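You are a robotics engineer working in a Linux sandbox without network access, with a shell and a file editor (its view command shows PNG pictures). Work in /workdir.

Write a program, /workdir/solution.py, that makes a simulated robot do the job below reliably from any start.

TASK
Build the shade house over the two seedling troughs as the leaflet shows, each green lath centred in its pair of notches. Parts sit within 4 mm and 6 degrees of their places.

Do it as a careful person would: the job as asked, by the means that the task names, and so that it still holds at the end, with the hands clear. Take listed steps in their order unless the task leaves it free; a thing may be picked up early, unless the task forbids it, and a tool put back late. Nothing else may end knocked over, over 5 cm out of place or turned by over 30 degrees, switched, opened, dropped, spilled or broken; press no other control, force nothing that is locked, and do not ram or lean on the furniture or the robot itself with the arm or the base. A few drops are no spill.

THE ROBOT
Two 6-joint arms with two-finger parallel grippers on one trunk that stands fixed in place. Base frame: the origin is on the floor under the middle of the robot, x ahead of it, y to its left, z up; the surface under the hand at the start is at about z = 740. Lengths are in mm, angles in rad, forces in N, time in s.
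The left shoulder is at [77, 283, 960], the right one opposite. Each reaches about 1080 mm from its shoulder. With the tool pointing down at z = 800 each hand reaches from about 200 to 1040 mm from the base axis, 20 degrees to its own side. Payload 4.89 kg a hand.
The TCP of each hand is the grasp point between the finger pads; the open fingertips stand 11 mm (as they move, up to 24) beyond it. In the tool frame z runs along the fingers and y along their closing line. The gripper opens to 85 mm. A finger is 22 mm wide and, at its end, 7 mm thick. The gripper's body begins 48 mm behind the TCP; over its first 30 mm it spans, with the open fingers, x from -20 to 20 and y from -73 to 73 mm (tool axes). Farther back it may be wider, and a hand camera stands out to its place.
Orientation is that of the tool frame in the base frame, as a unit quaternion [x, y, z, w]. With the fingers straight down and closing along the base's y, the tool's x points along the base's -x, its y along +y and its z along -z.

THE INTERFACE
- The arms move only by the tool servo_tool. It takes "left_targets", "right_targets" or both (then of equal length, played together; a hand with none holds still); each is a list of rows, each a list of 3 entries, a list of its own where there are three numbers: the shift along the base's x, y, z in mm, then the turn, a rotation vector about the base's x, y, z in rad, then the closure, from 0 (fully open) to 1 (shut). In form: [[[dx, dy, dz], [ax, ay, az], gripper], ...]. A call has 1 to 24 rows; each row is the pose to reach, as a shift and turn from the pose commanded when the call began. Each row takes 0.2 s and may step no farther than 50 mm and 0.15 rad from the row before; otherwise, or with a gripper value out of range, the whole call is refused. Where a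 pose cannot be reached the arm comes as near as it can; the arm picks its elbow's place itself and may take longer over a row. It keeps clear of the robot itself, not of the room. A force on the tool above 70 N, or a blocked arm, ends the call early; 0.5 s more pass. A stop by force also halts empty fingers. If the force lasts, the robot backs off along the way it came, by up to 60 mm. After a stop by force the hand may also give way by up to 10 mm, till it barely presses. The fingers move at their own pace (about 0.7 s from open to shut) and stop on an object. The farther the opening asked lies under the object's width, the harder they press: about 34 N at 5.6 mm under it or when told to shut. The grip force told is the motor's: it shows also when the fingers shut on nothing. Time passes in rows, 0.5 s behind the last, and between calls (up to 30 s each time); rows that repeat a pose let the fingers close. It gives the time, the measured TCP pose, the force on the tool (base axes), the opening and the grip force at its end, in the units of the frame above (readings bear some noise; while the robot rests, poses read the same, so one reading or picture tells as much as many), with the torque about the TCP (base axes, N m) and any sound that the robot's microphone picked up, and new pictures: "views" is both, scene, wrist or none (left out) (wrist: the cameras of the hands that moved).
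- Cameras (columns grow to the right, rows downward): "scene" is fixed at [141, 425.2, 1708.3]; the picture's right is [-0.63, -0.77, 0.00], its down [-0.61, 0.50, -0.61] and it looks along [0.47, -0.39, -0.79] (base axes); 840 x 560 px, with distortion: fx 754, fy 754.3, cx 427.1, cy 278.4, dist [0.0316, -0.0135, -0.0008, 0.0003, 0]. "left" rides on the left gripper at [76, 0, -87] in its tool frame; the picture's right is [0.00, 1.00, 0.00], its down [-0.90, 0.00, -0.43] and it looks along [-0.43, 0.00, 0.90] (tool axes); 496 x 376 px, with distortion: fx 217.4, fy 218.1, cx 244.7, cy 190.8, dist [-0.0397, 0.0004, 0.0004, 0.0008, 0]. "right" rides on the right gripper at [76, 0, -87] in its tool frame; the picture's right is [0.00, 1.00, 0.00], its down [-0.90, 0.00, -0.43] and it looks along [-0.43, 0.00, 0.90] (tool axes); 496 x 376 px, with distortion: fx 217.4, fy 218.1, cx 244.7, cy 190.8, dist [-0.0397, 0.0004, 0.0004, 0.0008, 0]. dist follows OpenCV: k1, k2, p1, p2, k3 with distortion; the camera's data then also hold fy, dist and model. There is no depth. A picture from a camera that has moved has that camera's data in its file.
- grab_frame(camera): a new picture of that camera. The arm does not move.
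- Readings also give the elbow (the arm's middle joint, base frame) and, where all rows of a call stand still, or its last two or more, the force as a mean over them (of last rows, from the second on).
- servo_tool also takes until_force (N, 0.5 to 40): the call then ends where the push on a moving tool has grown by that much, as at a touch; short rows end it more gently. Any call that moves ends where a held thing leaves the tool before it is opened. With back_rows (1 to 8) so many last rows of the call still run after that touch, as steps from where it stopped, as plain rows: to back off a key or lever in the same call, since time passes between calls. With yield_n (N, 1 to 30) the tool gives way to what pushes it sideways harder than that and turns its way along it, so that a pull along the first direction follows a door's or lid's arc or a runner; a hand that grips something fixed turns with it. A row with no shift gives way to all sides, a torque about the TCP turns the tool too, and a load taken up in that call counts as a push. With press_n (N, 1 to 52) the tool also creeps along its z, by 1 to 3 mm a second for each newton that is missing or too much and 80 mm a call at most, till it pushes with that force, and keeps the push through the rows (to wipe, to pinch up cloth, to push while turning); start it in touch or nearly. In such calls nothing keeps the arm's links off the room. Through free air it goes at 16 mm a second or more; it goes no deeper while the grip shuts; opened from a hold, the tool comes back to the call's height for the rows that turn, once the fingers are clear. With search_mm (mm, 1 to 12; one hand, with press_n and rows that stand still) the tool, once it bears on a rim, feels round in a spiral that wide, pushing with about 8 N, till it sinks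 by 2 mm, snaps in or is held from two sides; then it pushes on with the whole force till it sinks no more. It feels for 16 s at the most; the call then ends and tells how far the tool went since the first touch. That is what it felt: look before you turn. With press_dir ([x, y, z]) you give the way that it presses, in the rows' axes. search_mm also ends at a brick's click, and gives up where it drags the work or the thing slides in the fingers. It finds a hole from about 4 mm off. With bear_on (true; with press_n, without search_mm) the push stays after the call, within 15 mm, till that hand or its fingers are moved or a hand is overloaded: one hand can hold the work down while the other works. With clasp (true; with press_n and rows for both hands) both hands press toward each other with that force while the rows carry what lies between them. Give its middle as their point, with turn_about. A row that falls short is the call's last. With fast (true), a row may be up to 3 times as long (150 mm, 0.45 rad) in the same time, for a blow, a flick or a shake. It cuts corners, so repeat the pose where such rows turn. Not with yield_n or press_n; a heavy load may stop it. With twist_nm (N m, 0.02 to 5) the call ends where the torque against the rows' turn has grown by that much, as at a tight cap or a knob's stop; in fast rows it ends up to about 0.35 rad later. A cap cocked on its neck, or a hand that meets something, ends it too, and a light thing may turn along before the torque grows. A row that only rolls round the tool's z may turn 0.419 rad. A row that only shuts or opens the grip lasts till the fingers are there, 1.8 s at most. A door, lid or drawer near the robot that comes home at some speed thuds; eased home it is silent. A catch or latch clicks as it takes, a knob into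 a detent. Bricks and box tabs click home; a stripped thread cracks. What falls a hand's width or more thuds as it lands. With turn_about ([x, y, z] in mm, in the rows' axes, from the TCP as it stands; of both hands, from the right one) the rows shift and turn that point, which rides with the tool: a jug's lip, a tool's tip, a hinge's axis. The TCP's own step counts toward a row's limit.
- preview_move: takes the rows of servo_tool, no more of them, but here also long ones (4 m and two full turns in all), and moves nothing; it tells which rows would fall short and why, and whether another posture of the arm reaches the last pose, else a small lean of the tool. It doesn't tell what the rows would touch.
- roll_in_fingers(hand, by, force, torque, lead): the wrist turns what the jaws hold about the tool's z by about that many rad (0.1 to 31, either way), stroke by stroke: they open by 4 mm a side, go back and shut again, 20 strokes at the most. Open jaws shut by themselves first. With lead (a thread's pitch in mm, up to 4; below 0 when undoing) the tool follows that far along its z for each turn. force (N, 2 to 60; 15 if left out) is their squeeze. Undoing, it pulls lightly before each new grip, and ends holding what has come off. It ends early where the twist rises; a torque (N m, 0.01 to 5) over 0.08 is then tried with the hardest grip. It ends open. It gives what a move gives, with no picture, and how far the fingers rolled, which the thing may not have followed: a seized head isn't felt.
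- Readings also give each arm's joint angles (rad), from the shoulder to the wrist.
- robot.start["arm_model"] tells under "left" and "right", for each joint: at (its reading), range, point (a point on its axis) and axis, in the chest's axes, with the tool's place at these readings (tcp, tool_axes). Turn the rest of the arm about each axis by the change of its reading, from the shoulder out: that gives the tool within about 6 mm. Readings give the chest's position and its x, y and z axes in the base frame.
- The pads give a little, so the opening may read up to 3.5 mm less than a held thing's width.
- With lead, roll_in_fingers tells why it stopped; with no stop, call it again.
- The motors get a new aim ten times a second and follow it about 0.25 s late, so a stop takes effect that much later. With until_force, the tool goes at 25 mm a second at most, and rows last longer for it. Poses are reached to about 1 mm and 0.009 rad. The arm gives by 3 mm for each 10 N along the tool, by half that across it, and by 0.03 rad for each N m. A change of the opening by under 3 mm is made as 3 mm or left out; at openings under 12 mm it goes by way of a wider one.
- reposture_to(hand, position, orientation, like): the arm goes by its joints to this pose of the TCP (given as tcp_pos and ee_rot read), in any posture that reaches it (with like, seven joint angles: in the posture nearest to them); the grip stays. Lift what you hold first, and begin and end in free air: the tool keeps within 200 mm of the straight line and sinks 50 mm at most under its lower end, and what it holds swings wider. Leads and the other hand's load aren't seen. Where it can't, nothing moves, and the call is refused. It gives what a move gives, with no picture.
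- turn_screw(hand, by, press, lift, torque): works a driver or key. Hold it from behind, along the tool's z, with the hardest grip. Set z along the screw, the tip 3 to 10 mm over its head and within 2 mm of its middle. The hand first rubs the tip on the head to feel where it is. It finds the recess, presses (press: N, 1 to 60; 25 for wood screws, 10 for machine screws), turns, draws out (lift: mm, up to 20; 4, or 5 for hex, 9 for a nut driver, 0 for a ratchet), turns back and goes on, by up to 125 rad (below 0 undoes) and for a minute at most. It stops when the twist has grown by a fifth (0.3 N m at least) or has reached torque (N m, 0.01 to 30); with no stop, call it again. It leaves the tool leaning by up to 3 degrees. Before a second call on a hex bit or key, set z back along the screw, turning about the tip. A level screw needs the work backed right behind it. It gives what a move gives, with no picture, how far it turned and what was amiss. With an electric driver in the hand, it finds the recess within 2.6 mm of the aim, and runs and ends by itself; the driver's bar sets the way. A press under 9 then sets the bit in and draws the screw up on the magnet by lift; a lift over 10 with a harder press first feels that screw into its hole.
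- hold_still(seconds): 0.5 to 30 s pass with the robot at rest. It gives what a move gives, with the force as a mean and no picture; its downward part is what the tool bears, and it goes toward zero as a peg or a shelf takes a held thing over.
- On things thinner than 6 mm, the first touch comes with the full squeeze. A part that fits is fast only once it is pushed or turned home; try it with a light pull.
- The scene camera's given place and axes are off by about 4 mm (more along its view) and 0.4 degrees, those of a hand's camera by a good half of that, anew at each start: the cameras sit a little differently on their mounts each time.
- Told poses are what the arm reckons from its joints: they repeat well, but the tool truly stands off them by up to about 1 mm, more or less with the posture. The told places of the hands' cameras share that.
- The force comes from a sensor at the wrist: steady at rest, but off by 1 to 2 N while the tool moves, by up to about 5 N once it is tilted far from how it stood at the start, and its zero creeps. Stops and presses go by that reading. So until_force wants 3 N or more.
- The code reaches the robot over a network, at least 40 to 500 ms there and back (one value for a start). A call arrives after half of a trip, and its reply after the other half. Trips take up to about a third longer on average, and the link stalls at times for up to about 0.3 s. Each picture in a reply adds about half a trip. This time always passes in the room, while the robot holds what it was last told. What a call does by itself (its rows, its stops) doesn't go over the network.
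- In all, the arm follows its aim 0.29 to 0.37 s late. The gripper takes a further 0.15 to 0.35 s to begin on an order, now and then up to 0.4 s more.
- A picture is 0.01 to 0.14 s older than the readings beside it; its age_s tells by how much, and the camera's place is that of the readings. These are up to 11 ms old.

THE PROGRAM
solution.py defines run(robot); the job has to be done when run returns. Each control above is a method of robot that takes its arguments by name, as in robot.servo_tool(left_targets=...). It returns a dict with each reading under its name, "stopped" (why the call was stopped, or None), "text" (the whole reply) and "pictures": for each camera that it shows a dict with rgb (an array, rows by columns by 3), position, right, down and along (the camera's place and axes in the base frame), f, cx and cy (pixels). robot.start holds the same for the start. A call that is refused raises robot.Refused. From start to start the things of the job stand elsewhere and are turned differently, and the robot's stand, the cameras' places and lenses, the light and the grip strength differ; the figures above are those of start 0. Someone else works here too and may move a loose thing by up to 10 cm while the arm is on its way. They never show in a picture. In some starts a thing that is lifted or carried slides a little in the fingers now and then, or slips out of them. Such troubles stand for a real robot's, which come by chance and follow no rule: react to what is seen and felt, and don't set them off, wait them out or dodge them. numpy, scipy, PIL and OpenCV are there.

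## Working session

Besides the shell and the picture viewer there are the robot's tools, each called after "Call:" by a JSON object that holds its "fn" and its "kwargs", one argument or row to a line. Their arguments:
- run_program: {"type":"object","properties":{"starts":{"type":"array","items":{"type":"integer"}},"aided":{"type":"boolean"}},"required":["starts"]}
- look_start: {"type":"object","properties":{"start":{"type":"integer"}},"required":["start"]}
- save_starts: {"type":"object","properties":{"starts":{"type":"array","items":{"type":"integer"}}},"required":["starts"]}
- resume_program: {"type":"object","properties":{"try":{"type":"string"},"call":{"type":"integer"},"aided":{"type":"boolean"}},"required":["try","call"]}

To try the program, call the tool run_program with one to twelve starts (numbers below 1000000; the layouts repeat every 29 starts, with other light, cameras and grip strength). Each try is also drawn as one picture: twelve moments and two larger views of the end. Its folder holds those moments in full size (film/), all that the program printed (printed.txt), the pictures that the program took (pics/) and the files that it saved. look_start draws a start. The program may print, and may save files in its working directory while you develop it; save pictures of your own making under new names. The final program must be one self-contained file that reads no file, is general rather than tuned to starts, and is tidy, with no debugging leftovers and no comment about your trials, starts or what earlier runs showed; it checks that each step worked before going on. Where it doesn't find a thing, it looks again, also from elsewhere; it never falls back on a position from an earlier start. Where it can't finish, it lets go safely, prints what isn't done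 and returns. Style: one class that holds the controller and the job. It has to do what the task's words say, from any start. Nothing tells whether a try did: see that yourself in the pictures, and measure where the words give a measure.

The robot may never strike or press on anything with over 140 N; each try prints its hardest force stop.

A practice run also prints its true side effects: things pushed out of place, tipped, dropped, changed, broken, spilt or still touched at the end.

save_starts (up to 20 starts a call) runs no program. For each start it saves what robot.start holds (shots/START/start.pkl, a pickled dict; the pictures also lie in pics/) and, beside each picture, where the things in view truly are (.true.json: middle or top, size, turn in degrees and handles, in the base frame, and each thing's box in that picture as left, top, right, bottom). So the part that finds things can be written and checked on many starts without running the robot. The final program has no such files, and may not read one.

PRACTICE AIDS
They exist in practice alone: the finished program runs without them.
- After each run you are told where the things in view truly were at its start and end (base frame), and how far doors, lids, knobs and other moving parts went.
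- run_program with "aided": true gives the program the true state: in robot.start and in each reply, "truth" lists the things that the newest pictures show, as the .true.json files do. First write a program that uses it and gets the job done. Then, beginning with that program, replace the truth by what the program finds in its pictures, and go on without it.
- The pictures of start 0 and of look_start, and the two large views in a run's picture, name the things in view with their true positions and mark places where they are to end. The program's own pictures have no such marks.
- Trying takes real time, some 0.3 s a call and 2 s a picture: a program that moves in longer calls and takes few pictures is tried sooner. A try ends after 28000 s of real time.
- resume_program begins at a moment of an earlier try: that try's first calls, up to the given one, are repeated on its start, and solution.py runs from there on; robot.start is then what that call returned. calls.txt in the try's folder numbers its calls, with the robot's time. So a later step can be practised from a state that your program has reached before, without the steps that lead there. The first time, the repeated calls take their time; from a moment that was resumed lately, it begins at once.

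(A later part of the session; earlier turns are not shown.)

```bash
cd /workdir; cat dev/src/60_job.py
```

```text
    # --------------------------------------------------------------- handling

    def reach_down(self, hand, part, tool, height):
        """Lowers the open fingers to this height above the grip, and gives up if they meet anything."""
        if self.feel(hand, self.backed_off(tool, height), 6.0, 5.0):
            self.glide(hand, self.backed_off(tool, HOVER))
            self.lose(part)
            raise RuntimeError(f"the fingers met something beside a {part.kind}")

    def pick_up(self, plan):
        """Looks at the part from just above it, takes it as planned and lifts it."""
        hand, part, grip = plan.hand, plan.part, plan.grip
        hand.opening, planned, tool = plan.gap, part.pose, part.pose @ plan.turn @ grip.take
        hand.tried += [tool, plan.goal @ grip.hold]
        if not self.travel(hand, self.backed_off(tool, HOVER)):
            raise RuntimeError(f"a {part.kind} is out of the arm's reach")
        top = max(pose[2, 3] + np.abs(pose[2, :3]) @ half + radius for pose, half, radius in self.solids(part))
        self.reach_down(hand, part, tool, min(top + 8 - carry(tool, self.tip_reach(plan.gap) * UP)[2], HOVER - 5))
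        views, known = [self.look(hand)], len(self.things())
        self.check_things(views)
        if len(self.things()) == known:
            self.refit(part, views, (0.7, 0.7, 0.3, 0.2, 0.2, 0.5), (4, 4, 0.7, 1, 1, 2))
        if len(self.things()) < known or max(apart(part.pose, planned)) > 5:
            self.note("  moved", part.kind, planned[:3, 3].round(1), None if part.pose is None else part.pose[:3, 3].round(1))
            self.glide(hand, self.backed_off(tool, HOVER))
            raise RuntimeError("something has been moved")
        self.note("take", part.kind, hand.name, round(plan.cost, 1), part.pose[:3, 3].round(1), (part.pose - planned)[:3, 3].round(1), plan.gap)
        tool = part.pose @ plan.turn @ grip.take
        self.reach_down(hand, part, tool, 0.0)
        self.set_opening(hand, 0.0)
        if abs(hand.gap - grip.width) > 4.5:
            self.set_opening(hand, max(plan.gap, hand.gap + RELEASE))
            self.glide(hand, self.backed_off(tool, HOVER))
            self.lose(part)
            raise RuntimeError(f"the fingers did not close on a {part.kind}")
        if part.seat is not None:
            part.seat.part = part.seat = None
        hand.load, hand.width, hand.grip = part, grip.width, grip.hold @ inverse(tool) @ hand.tool
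        self.glide(hand, raised(hand.tool, LIFT), 12.0)

    def measure_grip(self, hand, view, bias):
        """Finds out from the hand's own picture how the part sits in the fingers."""
        part, tool = hand.load, hand.tool
        expected = part.pose = tool @ inverse(hand.grip)
        pads, play = tool @ frame((0, 0, self.tip_reach(hand.width) - 8)), 1.0 if part.kind == "trough" else 0.4
        starts = [pads @ spin("y", pitch) @ inverse(pads) @ expected @ frame((shift, 0, 0))
                  for shift in (-7, 0, 7) for pitch in range(-40, 41, 4)]
        found = self.refit(part, [view], (0.8, play, 0.8, 0.3, 0.5, 0.3), (5, play, 5, 0.3, 5, 0.5), starts, tool[:3, :3], bias)
        change = inverse(tool) @ part.pose @ inverse(expected) @ tool
        self.note("  grip", round(found.share, 2), int(found.count), (tool[:3, :3].T @ (part.pose - expected)[:3, 3]).round(1), np.degrees(turn_of(change)).round(1))
        if found.share < 0.45 or found.count < 12:
            part.pose = expected
            raise RuntimeError(f"it does not show how a {part.kind} sits in the fingers")
        hand.grip = inverse(part.pose) @ tool

    def show_against_board(self, hand, tool):
        """Goes to a pose near this one from which the held post's foot shows against the dark board, if there is one."""
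        others = [thing for thing in self.things() if thing is not hand.load and thing.kind != "lath"]
        for shift in np.vstack([circle((0, 0), distance, 12) for distance in (35, 60, 90, 130, 180, 240, 300)]):
            place = frame((*shift, 20)) @ tool
            foot = min(carry(place @ inverse(hand.grip), np.outer((-60, 60), (1, 0, 0))), key=lambda end: end[2])
            eye = carry(place, np.array(CAMERA))
            rays = np.c_[circle(foot[:2], 16, 8), np.full(8, foot[2])] - eye
            ground = eye + rays * (TABLE_Z + BOARD + 2 - eye[2]) / rays[:, 2:]
            inside = np.abs(carry(inverse(self.board.pose), ground)) < np.add(SIZE["board"], 10) / 2
            if (inside.all() and not self.hidden(eye, ground, others).any() and self.posture(hand, place).effort[0] < 5
                    and self.travel(hand, place)):
                return True
        return False

    def let_go(self, hand):
        part, hand.load = hand.load, None
        self.set_opening(hand, hand.width + RELEASE)
        self.glide(hand, self.backed_off(hand.tool, HOVER), 15.0)
        return part

    def line_up(self, hand, seat, goal, bias):
        """The tool pose that puts the held part into its seat, as pictures from just above it show."""
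        part, height = hand.load, SEAT_DEPTH[seat.kind] + 18
        for _ in range(3):
            if seat.kind == "post" and self.show_against_board(hand, raised(goal @ hand.grip, height)):
                self.measure_grip(hand, self.look(hand), bias)
                goal = self.nearest_turn(seat.kind, goal, part.pose)
            if not self.travel(hand, raised(goal @ hand.grip, height)):
                raise RuntimeError(f"the seat of a {seat.kind} is out of the arm's reach")
            view = self.look(hand)
            self.check_things([view])
            if self.floor.pose is None:
                raise RuntimeError("the house has been moved")
            self.measure_grip(hand, view, 0.25 if seat.kind == "post" else bias)
            goal = self.nearest_turn(seat.kind, self.seat_pose(seat), part.pose)
            tool = goal @ hand.grip
            distance, angle = apart(raised(tool, hand.tool[2, 3] - tool[2, 3]), hand.tool)
            self.note("  off", (tool - hand.tool)[:3, 3].round(1), round(angle, 1))
            if distance < 4 and angle < 2.5:
                break
        return tool

    def insert(self, hand, seat, goal):
        """Lines the held part up over its seat by sight and lowers it by touch; tells whether it went right home."""
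        depth = SEAT_DEPTH[seat.kind]
        for attempt, (along, across) in enumerate(NUDGES):
            tool = self.line_up(hand, seat, goal, 0.0 if attempt else 0.12)
            goal, axes = tool @ inverse(hand.grip), self.floor.pose @ spin("z", 90 * (seat.kind == "lath"))
            tool = frame(axes[:3, :3] @ (along, across, 0)) @ tool
            things = [thing for thing in self.things() if thing is not hand.load]
            room = self.clearance(self.robot_spheres(hand, [tool], hand.width + RELEASE), things, 0.5)
            if room < -2.5:
                raise RuntimeError(f"a {seat.kind} has slid too far in the fingers")
            self.glide(hand, raised(tool, depth + 4))
            for force in (4.0, 8.0):
                touched = self.feel(hand, raised(tool, -5), force)
                short = hand.tool[2, 3] - tool[2, 3]
                self.note("  felt", touched, round(short, 1), (hand.tool - tool)[:2, 3].round(1))
                if short < (0.25 + 0.06 * attempt) * depth + 0.5 - room:
                    return short < 0.3 * depth
            self.glide(hand, raised(tool, depth + 18), 10.0)
        raise RuntimeError(f"a {seat.kind} did not go into its place")

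    def set_aside(self, hand):
        """Lays the held part down, as flat as the grip allows, on a free spot or else right below the hand."""
        part, tools, slopes = hand.load, [], []
        others = [thing for thing in self.things() if thing is not part]
        turns = SYMMETRIES[part.kind][::2] if part.kind == "post" else SYMMETRIES[part.kind]
        for spot, turn, slope in itertools.product(self.free_spots(part), turns, (0, -15, 15, -30, 30)):
            lift = SIZE[part.kind][0] / 2 * abs(np.sin(np.radians(slope)))
            tools.append(raised(spot, lift) @ spin("y", slope) @ turn @ hand.grip)
            slopes.append(abs(slope))
        if tools:
            strains = self.strain(hand, np.array(tools)) + slopes
            _, index, _ = self.best_pose(hand, tools, strains, [(hand.width + RELEASE, 0.0)], others)
            if index is not None:
                self.travel(hand, raised(tools[index], LIFT))
        self.feel(hand, raised(hand.tool, TABLE_Z - hand.tool[2, 3]), 4.0, 4.0)
        self.lose(self.let_go(hand))

    def move_aside(self, part):
        """Takes a part to a free spot, tipping it toward its right way up; tells whether there is a way to."""
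        side_up, goals, costs = self.lies_on(part), [], []
        tilt = min(np.degrees(np.arctan2(*self.section(part.kind, side_up))) + 10, 57)
        rolls = {0: [0], 90: [tilt - 90], -90: [90 - tilt]}.get(side_up, [tilt - 180, 180 - tilt])
        for spot, turn, roll in itertools.product(self.free_spots(part), (0, 180), rolls):
            pose = spot @ spin("z", turn) @ spin("x", roll)
            sunk = np.abs(pose[2, :3]) @ SIZE[part.kind] / 2 - SIZE[part.kind][2] / 2
            for height in (0, 2, 4) if roll else (0,):
                goals.append(raised(pose, sunk + height))
                costs.append(height / 2)
        plan = self.plan([part], goals, np.array(costs)) if goals else None
        if plan is None:
            return False
        self.pick_up(plan)
        hand = plan.hand
        if not self.travel(hand, raised(plan.goal @ hand.grip, LIFT)):
            raise RuntimeError("a free spot is out of the arm's reach")
        self.feel(hand, raised(plan.goal @ hand.grip, -8), 4.0)
        self.lose(self.let_go(hand))
        return True

    def push_free(self, part):
        """Pushes a part along its length to where it lies freer; tells whether there is a way to."""
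        plan = self.plan_push(part)
        if plan is None:
            return False
        hand = plan.hand
        hand.opening = 0.0
        hand.tried.append(plan.start)
        self.note("push", part.kind, part.pose[:3, 3].round(), plan.shift[:3, 3].round())
        if not self.travel(hand, self.backed_off(plan.start, HOVER)):
            raise RuntimeError(f"a {part.kind} is out of the arm's reach")
        self.reach_down(hand, part, plan.start, 0.0)
        self.feel(hand, plan.shift @ plan.start, 8.0, 5.0)
        self.glide(hand, frame(-6 * unit(plan.shift[:3, 3])) @ hand.tool)
        self.glide(hand, self.backed_off(hand.tool, HOVER), 15.0)
        part.pose = plan.shift @ part.pose
        self.lose(part)
        return True

    def build_in(self, parts, seat):
        """Puts one of these parts into the seat and checks it; tells whether there is a way to."""
        goals = [self.seat_pose(seat) @ turn for turn in SYMMETRIES[seat.kind][:24]]
        plan = self.plan([part for part in parts if self.lies_on(part) == 0], goals)
        if plan is None:
            return False
        hand = plan.hand
        self.pick_up(plan)
        home = self.insert(hand, seat, plan.goal)
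        part = self.let_go(hand)
        part.pose = self.nearest_turn(seat.kind, self.seat_pose(seat), part.pose)
        views = [self.look(hand)]
        self.check_things(views)
        if home and part.pose is not None and self.floor.pose is not None:
            found = self.refit(part, views, (0.7, 0.7, 0.5, 0.5, 0.5, 0.5), (4, 4, 4, 3, 3, 2))
            self.note("  put", round(found.share, 2), int(found.count), part.pose[:3, 3].round(1))
            if found.share > 0.55:
                self.count_if_seated(part)
        if part.seat is not None:
            for hand in self.hands.values():
                hand.tried = []
        elif part.pose is not None:
            self.lose(part)
        return True

    def advance(self, seats, loose):
        """Gets one of the loose parts, strays first, into one of the seats, or at least to a better place."""
        for strayed in (True, False):
            parts = [part for part in loose if part.strayed == strayed]
            if any(self.build_in(parts, seat) for seat in seats) or any(map(self.move_aside, parts)):
                return
        if any(map(self.push_free, loose)):
            return
        for part in loose:
            self.lose(part)
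        raise RuntimeError(f"there is no way to take a {seats[0].kind}")

    def inspect(self):
        """Looks the finished house over and tells whether every part still sits where it belongs."""
        views = self.look_round(self.floor.pose[:3, 3] + 140 * UP, 50, 130)
        self.check_things(views)
        for part in self.things("lath"):
            part.seat.part = part.seat = None
            self.refit(part, views, (0.7, 0.7, 0.5, 0.5, 0.5, 0.5), (4, 4, 4, 3, 3, 2))
            self.count_if_seated(part)
        return all(seat.part for seat in self.seats)

    # ------------------------------------------------------------------ the job

    def step(self):
        """Does the next thing that is to be done, and tells whether to go on."""
        for hand in self.hands.values():
            if hand.load is not None:
                self.set_aside(hand)
        empty = [seat for seat in self.seats if seat.part is None]
        kind = empty[0].kind if empty else None
        loose = [part for part in self.things(kind) if part.seat is None]
        for part in self.missing():
            needed = part.kind in ("board", "rack", "floor") or (part.kind == kind and not loose)
            if part.searches < (3 if needed else 1):
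                self.search(part)
                return True
            if needed:
                print(f"A {part.kind} is not to be found.")
                return False
        if not empty:
            return not self.inspect()
        self.advance([seat for seat in empty if seat.kind == kind], loose)
        return True

    def build(self):
        self.survey()
        setbacks = 0
        for _ in range(90):
            try:
                if not self.step():
                    return
            except (RuntimeError, self.robot.Refused) as setback:
                print("Setback:", setback)
                setbacks += 1
            if setbacks > 24 or self.bumps > 3:
                break
        print("Too many attempts have failed.")

    def run(self):
        try:
            self.build()
        except (RuntimeError, self.robot.Refused) as reason:
            print("Stopping:", reason)
        for hand in self.hands.values():
            try:
                if hand.load is not None:
                    self.set_aside(hand)
                self.park(hand)
            except (RuntimeError, self.robot.Refused) as reason:
                print(f"The {hand.name} hand could not be cleared:", reason)
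        empty = [seat.kind for seat in self.seats if seat.part is None]
        if not self.seats:
            print("Not done: nothing has been built.")
        elif empty:
            print("Not done:", ", ".join(f"{empty.count(kind)} x {kind}" for kind in dict.fromkeys(empty)))
        else:
            print("The shade house is built.")


def run(robot):
    ShadeHouseBuilder(robot).run()
```

```bash
cd /workdir; cat dev/src/50_plan.py
```

```text
    # ---------------------------------------------------------------- planning

    def lay_out_seats(self):
        """Lists the places to fill in the leaflet's order; within a step, the far ones first."""
        places = {"trough": [(0, y) for y in (-RECESS_Y, RECESS_Y)],
                  "post": [(x, y) for x in (-HOLE_X, HOLE_X) for y in (-HOLE_Y, HOLE_Y)],
                  "beam": [(0, y) for y in (-HOLE_Y, HOLE_Y)],
                  "lath": [(x, 0) for x in NOTCHES]}
        self.seats = []
        for kind, spots in places.items():
            toward = self.floor.pose[:2, :2].T @ (1, 0.2 if kind == "lath" else -0.2)
            self.seats += [Record(kind=kind, at=at, part=None) for at in sorted(spots, key=lambda at: -toward @ at)]

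    def seat_pose(self, seat):
        """Where the seat's part belongs, on the floor as it was last seen."""
        top, height = SIZE["floor"][2] / 2, SIZE[seat.kind][2] / 2
        shoulder = top + SIZE["post"][0] - 2 * TENON
        z, turn = {"trough": (top - RECESS_DEPTH + height, np.eye(4)),
                   "post": ((top + shoulder) / 2, spin("y", -90)),
                   "beam": (shoulder + height, np.eye(4)),
                   "lath": (shoulder + SIZE["beam"][2] - NOTCH_DEPTH + height, spin("z", 90))}[seat.kind]
        pose = self.floor.pose @ frame((*seat.at, z)) @ turn
        beams = [part for part in self.house() if part.kind == "beam"]
        if seat.kind == "lath" and len(beams) == 2:
            notches = [carry(inverse(pose) @ beam.pose, np.outer(NOTCHES, (1, 0, 0))) for beam in beams]
            first, second = (row[np.abs(row[:, 1]).argmin()] for row in notches)
            yaw = np.arctan((second[1] - first[1]) / (second[0] - first[0]))
            pose = pose @ frame((0, (first[1] + second[1]) / 2, 0), yaw * UP)
        return pose

    @staticmethod
    def nearest_turn(kind, goal, pose):
        """The goal, turned as the part's shape allows so that it is nearest to this pose."""
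        goal = min((goal @ turn for turn in SYMMETRIES[kind]), key=lambda turned: apart(turned, pose)[1])
        if kind == "post":
            goal = goal @ frame(turn=(turn_of(inverse(goal) @ pose)[0], 0, 0))
        return goal

    @staticmethod
    def lies_on(part):
        """The turn about its length, in degrees, that takes the part's z to its face that is up."""
        if part.kind == "post":
            return 0
        return int(90 * round(np.arctan2(-part.pose[2, 1], part.pose[2, 2]) / (np.pi / 2)))

    @staticmethod
    def section(kind, side_up):
        """The width and height of a part that lies with this face up."""
        return SIZE[kind][:0:-1] if side_up % 180 else SIZE[kind][1:]

    def grips(self, kind, side_up):
        """Ways to grip a part: the tool's pose in the part's frame as it closes and once it holds.

        The pads turn flat sides square to themselves, but not a trough, which they pinch by its rim.
        """
        if (kind, side_up) in self.grip_tables:
            return self.grip_tables[kind, side_up]
        reach, width, height = SIZE[kind][0] / 2, *self.section(kind, side_up)
        if kind == "post":
            shapes = [(along, lean, 0, 12 * np.cos(np.radians(lean)), 0) for along in (20, 30) for lean in range(90, 39, -10)]
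            shapes += [(along, lean, 0, depth - 11 * abs(np.sin(np.radians(lean))), 8 - depth + (along / 40) ** 2)
                       for along in (0, 12, 24, 36, 48) for lean in (60, 50, 40, 25, 12, 0, -12, -25, -40) for depth in (7, 4.5)]
        else:
            heights = {"trough": (9, 14), "beam": (2.5, 7), "lath": (2, 4.5)}[kind]
            leans, rolls = (0, -10, 10, -20, 20, -30, 30), (0, -12, 12, -24, 24)
            if side_up:
                heights, leans = [height - (10 if kind == "trough" else 5.5)], leans[:3]
            if side_up % 180 and kind == "trough":
                rolls = np.sign(side_up) * np.array([12, 20])
            shapes = [(along, lean, roll, height / 2 - tip - 11 * abs(np.sin(np.radians(lean))),
                       (along / 45) ** 2 + (roll / 8) ** 2 + shallow)
                      for along in np.arange(-0.8, 0.81, 0.08) * reach for lean in leans
                      for roll in rolls for shallow, tip in enumerate(heights)]
        table, by_rim = [], kind == "trough" and side_up % 180 == 0
        for (along, lean, roll, sink, cost), flip in itertools.product(shapes, (0, 180)):
            hold = frame((along, 0, -sink)) @ tool_at((0, 0, 0)) @ spin("y", lean) @ spin("z", flip)
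            hold = hold @ frame((0, 0, -self.tip_reach(width)))
            marks = [(-reach, 0, 0)] if kind == "post" else [(end * min(reach, HOLE_X + 10), 0, height / 2) for end in (-1, 1)]
            sight = carry(inverse(hold), np.array(marks)) - CAMERA
            bearing = np.degrees(np.arctan2(-sight[:, 0], sight[:, 2]))
            unseen = np.min(np.maximum(np.maximum(-5 - bearing, bearing - 28), 0))
            take = spin("x", side_up + roll) @ hold
            table.append(Record(take=take, hold=take if by_rim else spin("x", side_up) @ hold, width=width,
                                cost=cost + min(unseen / 2.5, 0 if side_up else 5)))
        return self.grip_tables.setdefault((kind, side_up), table)

    @staticmethod
    def backed_off(tool, distance):
        """The tool drawn up along its finger pads."""
        return frame(distance * unit(UP - tool[2, 1] * tool[:3, 1])) @ tool

    def crowding(self, hand, tool, gap, things):
        """How unpleasantly near to things the open hand comes on its way down to this pose (inf: it touches)."""
        if self.clearance(self.robot_spheres(hand, [tool], gap), things, 2.0) < 0.7:
            return np.inf
        way = [self.backed_off(tool, distance) for distance in (5, 15, 30, 45, HOVER)]
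        room = self.clearance(self.robot_spheres(hand, way, gap), things, 6.5)
        return ((6.5 - room) / 2) ** 2 if room > 1.2 else np.inf

    def strain(self, hand, tools):
        """The cost, for the arm, of working at each of these tool poses; those tried in vain cost more."""
        flat = tools.reshape(-1, 4, 4)
        tilt = np.degrees(np.arccos(np.clip(-flat[:, 2, 2], -1, 1)))
        effort = np.maximum(*(self.posture(hand, raised(flat, height)).effort for height in (0, HOVER)))
        for tried in hand.tried:
            effort += 1.5 * np.all(np.abs(flat - tried) < (0.25, 0.25, 0.25, 12), (1, 2))
        return np.where((tilt < 75) & (effort < 25), effort + (tilt / 18) ** 2, np.inf).reshape(tools.shape[:-2])

    def best_pose(self, hand, tools, strains, gaps, things):
        """The cost, index and opening of the best of these tool poses, its crowding counted."""
        best = (np.inf, None, None)
        for index in np.argsort(strains):
            for gap, extra in gaps:
                if strains[index] + extra < best[0]:
                    best = min(best, (strains[index] + extra + self.crowding(hand, tools[index], gap, things), index, gap),
                               key=lambda choice: choice[0])
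        return best

    def plan(self, parts, goals, goal_costs=0.0):
        """The easiest way to take one of the parts to one of the goal poses; None if there is none."""
        options = []
        for part, hand in itertools.product(parts, self.hands.values()):
            others = [thing for thing in self.things() if thing is not part]
            lifted = [raised(part.pose, height) for height in (18, 35, 50)]
            covered = 20.0 * (self.room_for(part.kind, lifted, others, 0.0) < -2)
            grips = self.grips(part.kind, self.lies_on(part))
            turns = np.array(SYMMETRIES["post"] if part.kind == "post" else [np.eye(4)])
            takes = (part.pose @ turns) @ np.array([grip.take for grip in grips])[:, None]
            puts = np.array(goals) @ np.array([grip.hold for grip in grips])[:, None]
            taking, putting = self.strain(hand, takes), self.strain(hand, puts) + goal_costs
            for n, grip in enumerate(grips):
                extra = grip.cost + covered + 0.3 * hand.parked
                options.append((extra + taking[n].min() + putting[n].min(), extra, part, hand, grip, turns, others,
                                takes[n], taking[n], puts[n], putting[n]))
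        best = Record(cost=np.inf)
        options.sort(key=lambda option: option[0])
        for least, extra, part, hand, grip, turns, others, takes, taking, puts, putting in options[:2500]:
            if least >= best.cost:
                break
            gaps = ((grip.width + 11, 0.0), (grip.width + RELEASE, 2.0))
            take_cost, start, gap = self.best_pose(hand, takes, taking, gaps, others)
            if extra + take_cost + putting.min() >= best.cost:
                continue
            put_cost, end, _ = self.best_pose(hand, puts, putting, [(grip.width + RELEASE, 0.0)], others)
            if extra + take_cost + put_cost < best.cost:
                ends = (raised(takes[start], LIFT), raised(puts[end], LIFT))
                if (self.route(hand, *ends, grip.width, part, grip.hold)
                        and self.route(hand, hand.tool, self.backed_off(takes[start], HOVER), gap)):
                    best = Record(cost=extra + take_cost + put_cost, part=part, hand=hand, grip=grip, turn=turns[start],
                                  gap=gap, goal=goals[end])
        return best if best.cost < np.inf else None

    def free_spots(self, part):
        """Poses in which the part would lie flat and alone on the board, and what each costs."""
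        others = [thing for thing in self.things() if thing is not part and thing is not self.board]
        (x, y, z), (board_x, board_y, board_z) = np.array(SIZE[part.kind]) / 2, np.array(SIZE["board"]) / 2
        spots = []
        for yaw, reach in ((0, (x, y + 30)), (90, (y + 30, x))):
            for a, b in itertools.product(np.linspace(reach[0] - board_x, board_x - reach[0], 21),
                                          np.linspace(reach[1] - board_y, board_y - reach[1], 7)):
                pose = self.board.pose @ frame((a, b, board_z + z)) @ spin("z", yaw)
                room = self.clearance(self.swept(self.part_spheres(part.kind), [raised(pose, 45 - z)]) * (1, 1, 0, 1)
                                      + (0, 0, pose[2, 3], 0), others, 60.0)
                spots.append((room, pose))
        spots = sorted(spots, key=lambda spot: length(spot[1][:3, 3] - self.middle) / 20 - spot[0])[:10]
        return [pose for room, pose in spots if room > 8]

    def freedom(self, part, pose, things):
        """How much of the part, its middle counting most, would have room for a finger on either side."""
        aside = unit(np.cross(pose[:3, 0], UP)) * (self.section(part.kind, self.lies_on(part))[0] / 2 + 7)
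        shares = np.linspace(-0.4, 0.4, 9)
        places = carry(raised(pose, 4), np.outer(shares, (SIZE[part.kind][0], 0, 0)))
        room = [self.clearance(np.c_[[place - aside, place + aside], (6, 6)], things, 1.0) for place in places]
        return np.greater(room, 0) @ (1 - 2 * np.abs(shares))

    def pushes(self, part, others):
        """The end that is pushed, the shifts on the way and the gain of each push that leaves the part freer."""
        standing = [thing for thing in others if thing is not self.board]
        hemmed = self.freedom(part, part.pose, standing)
        for end in (-1, 1):
            ahead, way = -end * unit(part.pose[:3, 0] * (1, 1, 0)), []
            for distance in range(10, 321, 10):
                way = way + [frame(distance * ahead)]
                moved = way[-1] @ part.pose
                on_board = np.all(np.abs(carry(inverse(self.board.pose), moved[:3, 3]))[:2] < np.divide(SIZE["board"], 2)[:2] - 30)
                if self.room_for(part.kind, [raised(moved, 4)], others) < -4 or (moved[2, 3] > TABLE_Z + BOARD and not on_board):
                    break
                gain = self.freedom(part, moved, standing) - hemmed - distance / 150
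                if gain > 0 and distance % 40 == 0:
                    yield carry(part.pose, np.array([end * SIZE[part.kind][0] / 2, 0, 0])), np.array(way), gain

    def plan_push(self, part):
        """The best push with shut fingers on one end of a part that is hemmed in; None if none helps."""
        others, best = [thing for thing in self.things() if thing is not part], Record(cost=np.inf)
        shapes = list(itertools.product((0, -3, 3, -6, 6), (-2, 1.5), (0, -15, 15, -30, 30), (0, 90, 180, 270)))
        for (end, way, gain), hand in itertools.product(self.pushes(part, others), self.hands.values()):
            behind = frame(end, np.arctan2(way[0, 1, 3], way[0, 0, 3]) * UP) @ frame((-15, 0, 0))
            tools = np.array([behind @ frame((0, across, height)) @ spin("x", lean) @ tool_at(self.tip_reach(0) * UP, yaw)
                              for across, height, lean, yaw in shapes])
            costs = self.strain(hand, np.stack([tools, way[-1] @ tools])).max(0) + np.abs(shapes)[:, :2].sum(1) / 3 - 4 * gain
            for index in np.argsort(costs):
                if costs[index] >= best.cost:
                    break
                if (self.crowding(hand, tools[index], 0, self.things()) < np.inf
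                        and self.clearance(self.robot_spheres(hand, way @ tools[index], 0), others, 1.0) > 0.5):
                    best = Record(cost=costs[index], hand=hand, start=tools[index], shift=way[-1])
        return best if best.cost < np.inf else None
```

```bash
cd /workdir; cat dev/src/30_vision.py
```

```text
    # ------------------------------------------------------------------ shapes

    @staticmethod
    def face_edges(face, loops, width, weight=1.0, step=7.0, ridge=0.0):
        """Edge samples of a flat face whose material lies to the left of its loops.

        A row holds the point, the direction into the face, the face's normal, the
        face's width there, the sample's weight and, for a thin bright rim, its width.
        """
        rows = []
        for loop in loops:
            corners = np.array(loop, float)
            for a, b in zip(corners, np.roll(corners, -1, 0)):
                side = length(b - a)
                count = 1 if side < 5 else max(5, int(side / step))
                margin = min(2.5 / side, 0.25)
                inward = np.array([a[1] - b[1], b[0] - a[0], 0]) / side
                for share in np.linspace(margin, 1 - margin, count) if count > 1 else [0.5]:
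                    point = carry(face, np.append(a + share * (b - a), 0))
                    rows.append(np.r_[point, face[:3, :3] @ inward, face[:3, 2], width, weight, ridge])
        return np.array(rows)

    def build_outline(self, kind):
        x, y, z = np.array(SIZE[kind]) / 2
        top, bottom = frame((0, 0, z)), spin("x", 180) @ frame((0, 0, z))
        flanks = [spin("x", 90) @ frame((0, 0, y)), spin("z", 180) @ spin("x", 90) @ frame((0, 0, y))]
        ends = [spin("z", turn) @ spin("x", 90) @ frame((0, 0, x)) for turn in (90, -90)]
        plan, edges = rectangle(-x, x, -y, y), self.face_edges
        if kind == "floor":
            holes = [circle((i * HOLE_X, j * HOLE_Y), 5.3)[::-1] for i in (-1, 1) for j in (-1, 1)]
            faces = [edges(top, [plan] + holes, 10)]
        elif kind == "trough":
            wall = frame((0, TAPER / 2 - y, 0)) @ spin("x", 90 + np.degrees(TAPER / 2 / z))
            faces = [edges(top, [rectangle(1 - x, x - 1, 1 - y, y - 1)], 30, step=5, ridge=2.0),
                     edges(bottom, [rectangle(TAPER - x, x - TAPER, TAPER - y, y - TAPER)], 30)]
            faces += [edges(spin("z", turn) @ wall, [[(TAPER - x, -z), (x - TAPER, -z), (x, z), (-x, z)]], 25) for turn in (0, 180)]
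        elif kind == "beam":
            cuts = [-x] + [n + side for n in NOTCHES for side in (-9.4, 9.4)] + [x]
            teeth = [rectangle(a, b, -y, y) for a, b in zip(cuts[::2], cuts[1::2])]
            holes = [circle((i * HOLE_X, 0), 5.6)[::-1] for i in (-1, 1)]
            comb = [(-x, -z), (x, -z), (x, z)]
            for n in NOTCHES[::-1]:
                comb += [(n + 8.5, z), (n + 8.5, z - NOTCH_DEPTH), (n - 8.5, z - NOTCH_DEPTH), (n - 8.5, z)]
            faces = [edges(top, teeth, 16), edges(top, holes, 5), edges(bottom, [plan], 20), edges(bottom, holes, 5)]
            faces += [edges(flank, [comb + [(-x, z)]], 10) for flank in flanks]
            faces += [edges(end, [rectangle(-y, y, -z, z)], 18) for end in ends]
        elif kind == "lath":
            faces = [edges(face, [plan], 2 * y) for face in (top, bottom)]
            faces += [edges(flank, [rectangle(-x, x, -z, z)], 2 * z) for flank in flanks]
            faces += [edges(end, [rectangle(-y, y, -z, z)], 2 * z) for end in ends]
        else:
            faces = [edges(top, [plan], 10, step=12)]
        return np.vstack([np.c_[face, np.full(len(face), n)] for n, face in enumerate(faces)])

    @staticmethod
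    def post_outline(eye):
        """Edge samples of a post as they show from this eye, in the post's frame."""
        tip, radius = np.array(SIZE["post"][:2]) / 2
        shoulder, axis, toward = tip - TENON, np.array([1.0, 0, 0]), unit(eye * (0, 1, 1))
        side, rows = np.cross(axis, toward), []
        flanks = [(x, radius) for x in np.linspace(4 - shoulder, shoulder - 4, 14)]
        flanks += [(end * (shoulder + x), TENON_RADIUS) for end in (-1, 1) for x in (4, 7, 10)]
        for (x, r), out in itertools.product(flanks, (side, -side)):
            rows.append(np.r_[x * axis + r * out, -out, toward, r, 0.6, 0, len(rows)])
        for end in (-1, 1):
            blunt = abs(eye[0] - end * tip) > length(eye[1:])
            point = (tip - CHAMFER, TENON_RADIUS, 45) if blunt else (tip, TENON_RADIUS - CHAMFER, 60)
            facing = end * eye[0] > tip
            for (x, r, step), near in (((shoulder, radius, 15), True), ((shoulder, radius, 15), False), (point, not facing)):
                for angle in np.radians(np.arange(-60, 61, min(step, 20))):
                    out = (np.cos(angle) * toward + np.sin(angle) * side) * (1 if near else -1)
                    directions = (-end * axis, out, 10) if near else (-out, end * axis, 5)
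                    rows.append(np.r_[end * x * axis + r * out, *directions, 1, 0, len(rows)])
        rows = np.array(rows)
        ray = rows[:, None, :3] + unit(eye - rows[:, :3])[:, None] * np.arange(1, 50, 1.5)[:, None]
        thickness = np.where(np.abs(ray[..., 0]) < shoulder, radius, TENON_RADIUS) * (np.abs(ray[..., 0]) < tip - 1)
        return rows[np.all(length(ray[..., 1:]) > 0.85 * thickness, 1)]

    def edges_seen(self, part, eye):
        """The part's edge samples that face this eye, in the base frame."""
        local = carry(inverse(part.pose), eye)
        if part.kind == "post":
            rows = self.post_outline(local)
        else:
            rows = self.outlines[part.kind].copy()
            upward = rows[:, 6:9] @ part.pose[2, :3]
            rows[:, 10] *= np.where(upward > 0.6, 1.0, 0.25)
            facing = np.sum(unit(local - rows[:, :3]) * rows[:, 6:9], 1) > 0.15
            rows = rows[facing & ((part.kind != "trough") | (upward > upward.max() - 1e-6))]
        turn = part.pose[:3, :3].T
        return Record(point=carry(part.pose, rows[:, :3]), inward=rows[:, 3:6] @ turn, normal=rows[:, 6:9] @ turn,
                      width=rows[:, 9], weight=rows[:, 10], ridge=rows[:, 11], face=rows[:, 12])

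    @staticmethod
    def tip_reach(gap):
        """How far the fingertips stand beyond the TCP at this opening."""
        return np.sqrt(57.5 ** 2 - (gap / 2 - 5.65) ** 2) - 33.1

    def hand_spheres(self, gap):
        """Spheres (x, y, z, radius in the tool frame) that cover the gripper and its camera."""
        gap = round(gap)
        if gap not in self.hand_shapes:
            y, tip = gap / 2, self.tip_reach(gap)
            finger = [(x, y + 3.3, z, 3.3) for x in (-7.7, -2.6, 2.6, 7.7) for z in np.linspace(tip - 3.3, tip - 35, 8)]
            finger += [(x, y + out, tip - 0.5, 0.5) for x in (-10.5, 10.5) for out in (0.5, 6)]
            finger += [(x, y + 10, z, 3.7) for x in (-4, 0, 4) for z in np.linspace(tip - 9.5, tip - 35, 7)]
            knuckle, hub = np.array([y + 7.5, tip - 44.5]), np.array([y + 26, tip - 51])
            elbow = np.array([62.5, -87.5 + 1.5 * (tip - 11)])
            for a, b, half in ((knuckle, hub, 7), (hub, elbow, 7.5), (knuckle, (13, -77), 12), (elbow, (35, -83), 4)):
                finger += [(x, *place, 7.0) for x in (-half, 0, half) for place in np.linspace(a, b, 8)]
            body = [(x, v, z, 12.0) for x in (-8, 8) for v in (-16, 0, 16) for z in (-61, -76)]
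            body += [(0, 0, z, 39.0) for z in range(-115, -200, -20)] + [(0, v, -84, 18.0) for v in (-24, 24)]
            body += [(x, v, -106, 12.0) for x, v in circle((0, 0), 26, 12)]
            body += [(-43, v, z, 14.0) for v in (-8, 8) for z in (-95, -113)]
            body += [(82, v, -99, 17.0) for v in (-9, 9)] + [(x, 0, -110 + 0.43 * (x - 62), 10.0) for x in (46, 62)]
            self.hand_shapes[gap] = np.vstack([finger, np.multiply(finger, (1, -1, 1, 1)), body])
        return self.hand_shapes[gap]

    @staticmethod
    def solids(part):
        """Rounded boxes (pose, half sizes, radius) that cover a part."""
        half = np.array(SIZE[part.kind]) / 2
        if part.kind == "post":
            return [(part.pose, half - (TENON + 3, 9, 9), 9.0), (part.pose, half - (5, 9, 9), 5.0)]
        if part.kind == "trough":
            return [(part.pose, half, 0.0), (part.pose @ frame((0, 0, half[2])), np.array([60.0, 0, 0]), PLANT_HEIGHT)]
        return [(part.pose, half, 0.0)]

    # ---------------------------------------------------------------- pictures

    def look(self, hand):
        """Takes a picture with the hand's camera, whose place also tells the tool's pose best."""
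        self.play(hand, [hand.tool])
        picture = self.robot.grab_frame(camera=hand.name)["pictures"][hand.name]
        told = np.eye(4)
        told[:3] = np.array([picture[key] for key in ("right", "down", "along", "position")], float).T
        told[:3, :3] = Rotation.from_matrix(told[:3, :3]).as_matrix()
        image = cv2.GaussianBlur(np.asarray(picture["rgb"], np.float32)[..., :3], (0, 0), 0.7)
        lens = (picture["f"], picture.get("fy", picture["f"]), picture["cx"], picture["cy"])
        view = Record(hand=hand, told=told, image=image, lens=lens, dist=picture.get("dist", np.zeros(5)))
        hand.mounts.append(inverse(hand.tool) @ told)
        mounts = np.array(hand.mounts)
        hand.mount = frame(mounts[:, :3, 3].mean(0), Rotation.from_matrix(mounts[:, :3, :3]).mean().as_rotvec())
        hand.tool = told @ inverse(hand.mount)
        view.clear = self.clear_pixels(view, hand.gap)
        return view

    @staticmethod
    def eye(view):
        return view.told @ view.hand.camera_fix

    def project(self, view, points):
        """Pixels of points in the base frame; points behind the camera land off the picture."""
        local = carry(inverse(self.eye(view)), points)
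        x, y = np.clip(np.moveaxis(local[..., :2] / np.maximum(local[..., 2:], 1e-3), -1, 0), -2.2, 2.2)
        k1, k2, p1, p2, k3 = view.dist
        r2 = x * x + y * y
        radial = 1 + r2 * (k1 + r2 * (k2 + r2 * k3))
        fx, fy, cx, cy = view.lens
        return np.stack([fx * (x * radial + 2 * p1 * x * y + p2 * (r2 + 2 * x * x)) + cx,
                         fy * (y * radial + 2 * p2 * x * y + p1 * (r2 + 2 * y * y)) + cy], -1)

    @staticmethod
    def sample(image, pixels):
        pixels = pixels.astype(np.float32)
        return cv2.remap(image, pixels[..., 0], pixels[..., 1], cv2.INTER_LINEAR)

    def clear_pixels(self, view, gap):
        """1 where the picture is not taken up by the hand's own gripper."""
        height, width = view.image.shape[:2]
        fx, fy, cx, cy = view.lens
        grid = np.stack(np.meshgrid(np.arange(0.5, width, 2), np.arange(0.5, height, 2)), -1)
        flat = cv2.undistortPoints(grid.reshape(-1, 1, 2), np.array([[fx, 0, cx], [0, fy, cy], [0, 0, 1]]),
                                   np.array(view.dist, float))[:, 0]
        rays = unit(np.c_[flat, np.ones(len(flat))]).astype(np.float32)
        spheres = self.hand_spheres(gap)
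        spheres = spheres[spheres[:, 0] < 40]
        centres = carry(inverse(view.hand.mount @ view.hand.camera_fix), spheres[:, :3])
        limit = np.sqrt(length(centres) ** 2 - (spheres[:, 3] + 1.0) ** 2)
        clear = ~np.any(rays @ centres.T.astype(np.float32) > limit, 1)
        clear = cv2.resize(clear.reshape(grid.shape[:2]).astype(np.float32), (width, height))
        clear = cv2.morphologyEx(clear, cv2.MORPH_OPEN, np.ones((7, 7), np.uint8))
        clear[:2] = clear[-2:] = clear[:, :2] = clear[:, -2:] = 0
        return clear

    def hidden(self, eye, points, others):
        """Which points lie behind one of the other parts, seen from the eye."""
        result = np.zeros(len(points), bool)
        for part in others:
            for pose, half, radius in self.solids(part):
                back = inverse(pose)
                start, rays = carry(back, eye), (points - eye) @ back[:3, :3].T
                rays[np.abs(rays) < 1e-9] = 1e-9
                half = half + radius + (1.0, 1.0, -0.5)
                a, b = (-half - start) / rays, (half - start) / rays
                enter, leave = np.minimum(a, b).max(1), np.maximum(a, b).min(1)
                result |= (enter < leave) & (leave > 0) & (enter < 1 - 4 / length(rays))
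        return result

    def trace(self, view, part, reach, others):
        """Looks across each visible edge of the part for the real edge, within reach mm."""
        eye = self.eye(view)[:3, 3]
        edge = self.edges_seen(part, eye)
        if not len(edge.point):
            return None
        pixel = self.project(view, edge.point)
        slope = np.stack([self.project(view, edge.point + 0.1 * axis) - pixel for axis in np.eye(3)], -1) / 0.1
        along = unit(np.einsum("nij,nj->ni", slope, np.cross(edge.normal, edge.inward)))
        across = along[:, ::-1] * (1, -1)
        scale = np.einsum("ni,nij,nj->n", across, slope, edge.inward)
        across *= -np.sign(scale)[:, None]
        scale = np.abs(scale)
        keep = self.sample(view.clear, pixel[:, None] + across[:, None] * np.array([-2, 0, 2])[:, None]).min(1) > 0.9
        keep &= (scale * edge.width > 2.5) & ~self.hidden(eye, edge.point, others)
        if keep.sum() < 3:
            return None
        edge = Record(**{name: values[keep] for name, values in vars(edge).items()})
        pixel, slope, along, across, scale = (values[keep] for values in (pixel, slope, along, across, scale))

        span = np.clip(reach * view.lens[0] / length(edge.point - eye), 2.0, 16.0)
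        steps = np.arange(-np.ceil(span.max()) - 5, np.ceil(span.max()) + 5.1, 0.5)
        line = pixel[:, None] + across[:, None] * steps[:, None]
        colours = sum(self.sample(view.image, line + shift * along[:, None]) for shift in (-1, 0, 1)) / 3
        usable = (self.sample(view.clear, line) > 0.9) & (np.abs(steps) <= span[:, None])
        inside = pixel - across * np.minimum(0.45 * scale * edge.width, 3 + span)[:, None]
        strength, score = self.edge_scores(edge, colours, self.sample(view.image, inside[:, None])[:, 0], scale)
        peak = (strength >= np.roll(strength, 1, 1)) & (strength > np.roll(strength, -1, 1))
        score = score * peak * usable * (1 - 0.5 * (steps / span[:, None]) ** 2)
        rows, best = np.arange(len(pixel)), np.clip(score.argmax(1), 2, len(steps) - 3)
        before, at, after = (strength[rows, best + shift] for shift in (-2, 0, 2))
        offset = steps[best] + np.clip(0.5 * (before - after) / np.minimum(before - 2 * at + after, -1e-6), -0.5, 0.5)
        found = np.clip(score[rows, best] / 22, 0, 1) ** 2
        return Record(point=edge.point, offset=offset, span=span, found=found, weight=edge.weight, pixel=pixel,
                      across=across, gradient=np.einsum("ni,nij->nj", across, slope), ridge=edge.ridge)

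    @staticmethod
    def edge_scores(edge, colours, inside, scale):
        """How sharp, and how much like this face's border, each place on the search lines is."""
        change = np.roll(colours, -2, 1) - np.roll(colours, 2, 1)
        if edge.ridge.any():
            rise = change.min(2) * (change.min(2) > 0) + change.max(2) * (change.max(2) < 0)
            half = np.clip(np.round(edge.ridge * scale), 3, 8).astype(int)[:, None]
            index = np.arange(rise.shape[1])
            up = np.take_along_axis(rise, (index - half) % len(index), 1)
            down = -np.take_along_axis(rise, (index + half) % len(index), 1)
            return up + down, 2 * np.sqrt(np.maximum(up, 0) * np.maximum(down, 0))
        own = np.zeros_like(inside)
        for face in np.unique(edge.face):
            own[edge.face == face] = np.median(inside[edge.face == face], 0)
        own = 0.6 * own + 0.4 * inside
        apart = length(colours - own[:, None]) / (0.25 * length(own) + 20)[:, None]
        inner, outer = np.roll(apart, 4, 1), np.roll(apart, -4, 1)
        strength = length(change)
        return strength, strength * np.exp(-0.5 * inner ** 2) * (outer > 0.7 * inner)

    def fit(self, parts, views, sigma, reaches=(4, 2, 1, 1), axes=np.eye(3), calibrate=False):
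        """Moves the parts, as one body, onto their edges in the views.

        sigma says how far the body may be off, in mm and degrees along these axes. With
        calibrate, the mount of the views' camera is corrected too. Returns how many edge
        samples were visible, how many and what share of them were found, and a score.
        """
        sigma = np.r_[sigma[:3], np.radians(sigma[3:])]
        prior = 1 / np.r_[sigma, [3.0] * 3, [0.006] * 3] ** 2
        prior[6:] *= 1.0 if calibrate else 1e9
        total, others = np.zeros(12), self.things()
        result = Record(share=0.0, count=0.0, visible=0.0, score=0.0)
        for reach in reaches:
            centre = parts[0].pose[:3, 3]
            rows = []
            for view, part in itertools.product(views, parts):
                seen = self.trace(view, part, reach, [other for other in others if other is not part])
                if seen is not None:
                    eye, g = self.eye(view), seen.gradient
                    rows.append(np.c_[g @ axes, np.cross(seen.point - centre, g) @ axes, -g @ eye[:3, :3],
                                      -np.cross(seen.point - eye[:3, 3], g) @ eye[:3, :3],
                                      seen.offset, seen.span, seen.found, seen.weight])
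            if not rows:
                return result
            rows = np.vstack(rows)
            slopes, (offset, span, found, weight) = rows[:, :12], rows[:, 12:].T
            step = np.zeros(12)
            for shrink in (1.3, 1.0, 0.8, 0.6, 0.5):
                miss = offset - slopes @ step
                trust = weight * found / (1 + (miss / (0.5 * shrink * span)) ** 2) ** 2 / 0.7 ** 2
                normal = slopes.T @ (slopes * trust[:, None]) + np.diag(prior)
                step = np.linalg.solve(normal, slopes.T @ (trust * offset) - prior * total)
            total += step
            move = frame(centre + axes @ step[:3], axes @ step[3:6]) @ frame(-centre)
            for part in parts:
                part.pose = move @ part.pose
            if calibrate:
                views[0].hand.camera_fix = views[0].hand.camera_fix @ frame(step[6:9], step[9:])
            miss, sharp = np.abs(offset - slopes @ step), np.minimum(4 * found, 1)
            on_edge = (miss < 1.0) * sharp
            result.score = weight @ (1.5 * sharp * np.exp(-0.5 * (miss / 0.6) ** 2) - 0.5)
            result.share, result.count = np.average(on_edge, weights=weight ** 2), np.sum(on_edge * weight)
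            result.visible = np.sum(weight)
        return result

    def refit(self, part, views, firm, loose, starts=(), axes=np.eye(3), bias=0.12):
        """Fits the part where it is thought to be, unless it fits clearly better somewhere else.

        Tried are the given starts and shifts along the part's length. firm and loose are the
        sigmas for a part that has stayed and for one that has moved.
        """
        starts = [part.pose @ frame((shift, 0, 0)) for shift in range(-105, 106, 7)] + list(starts)
        best = self.fit([part], views, firm, (1.5, 1, 1), axes)
        best.score, pose, trials = best.score + bias * best.visible, part.pose, []
        for part.pose in starts:
            trials.append((self.fit([part], views, np.multiply(loose, 0.7), (4, 2, 1), axes).score, part.pose))
        for _, part.pose in sorted(trials, key=lambda trial: -trial[0])[:4]:
            found = [self.fit([part], views, loose, (1.5, 1), axes) for _ in range(2)][-1]
            if found.score > best.score:
                best, pose = found, part.pose
        part.pose = pose
        return best
```

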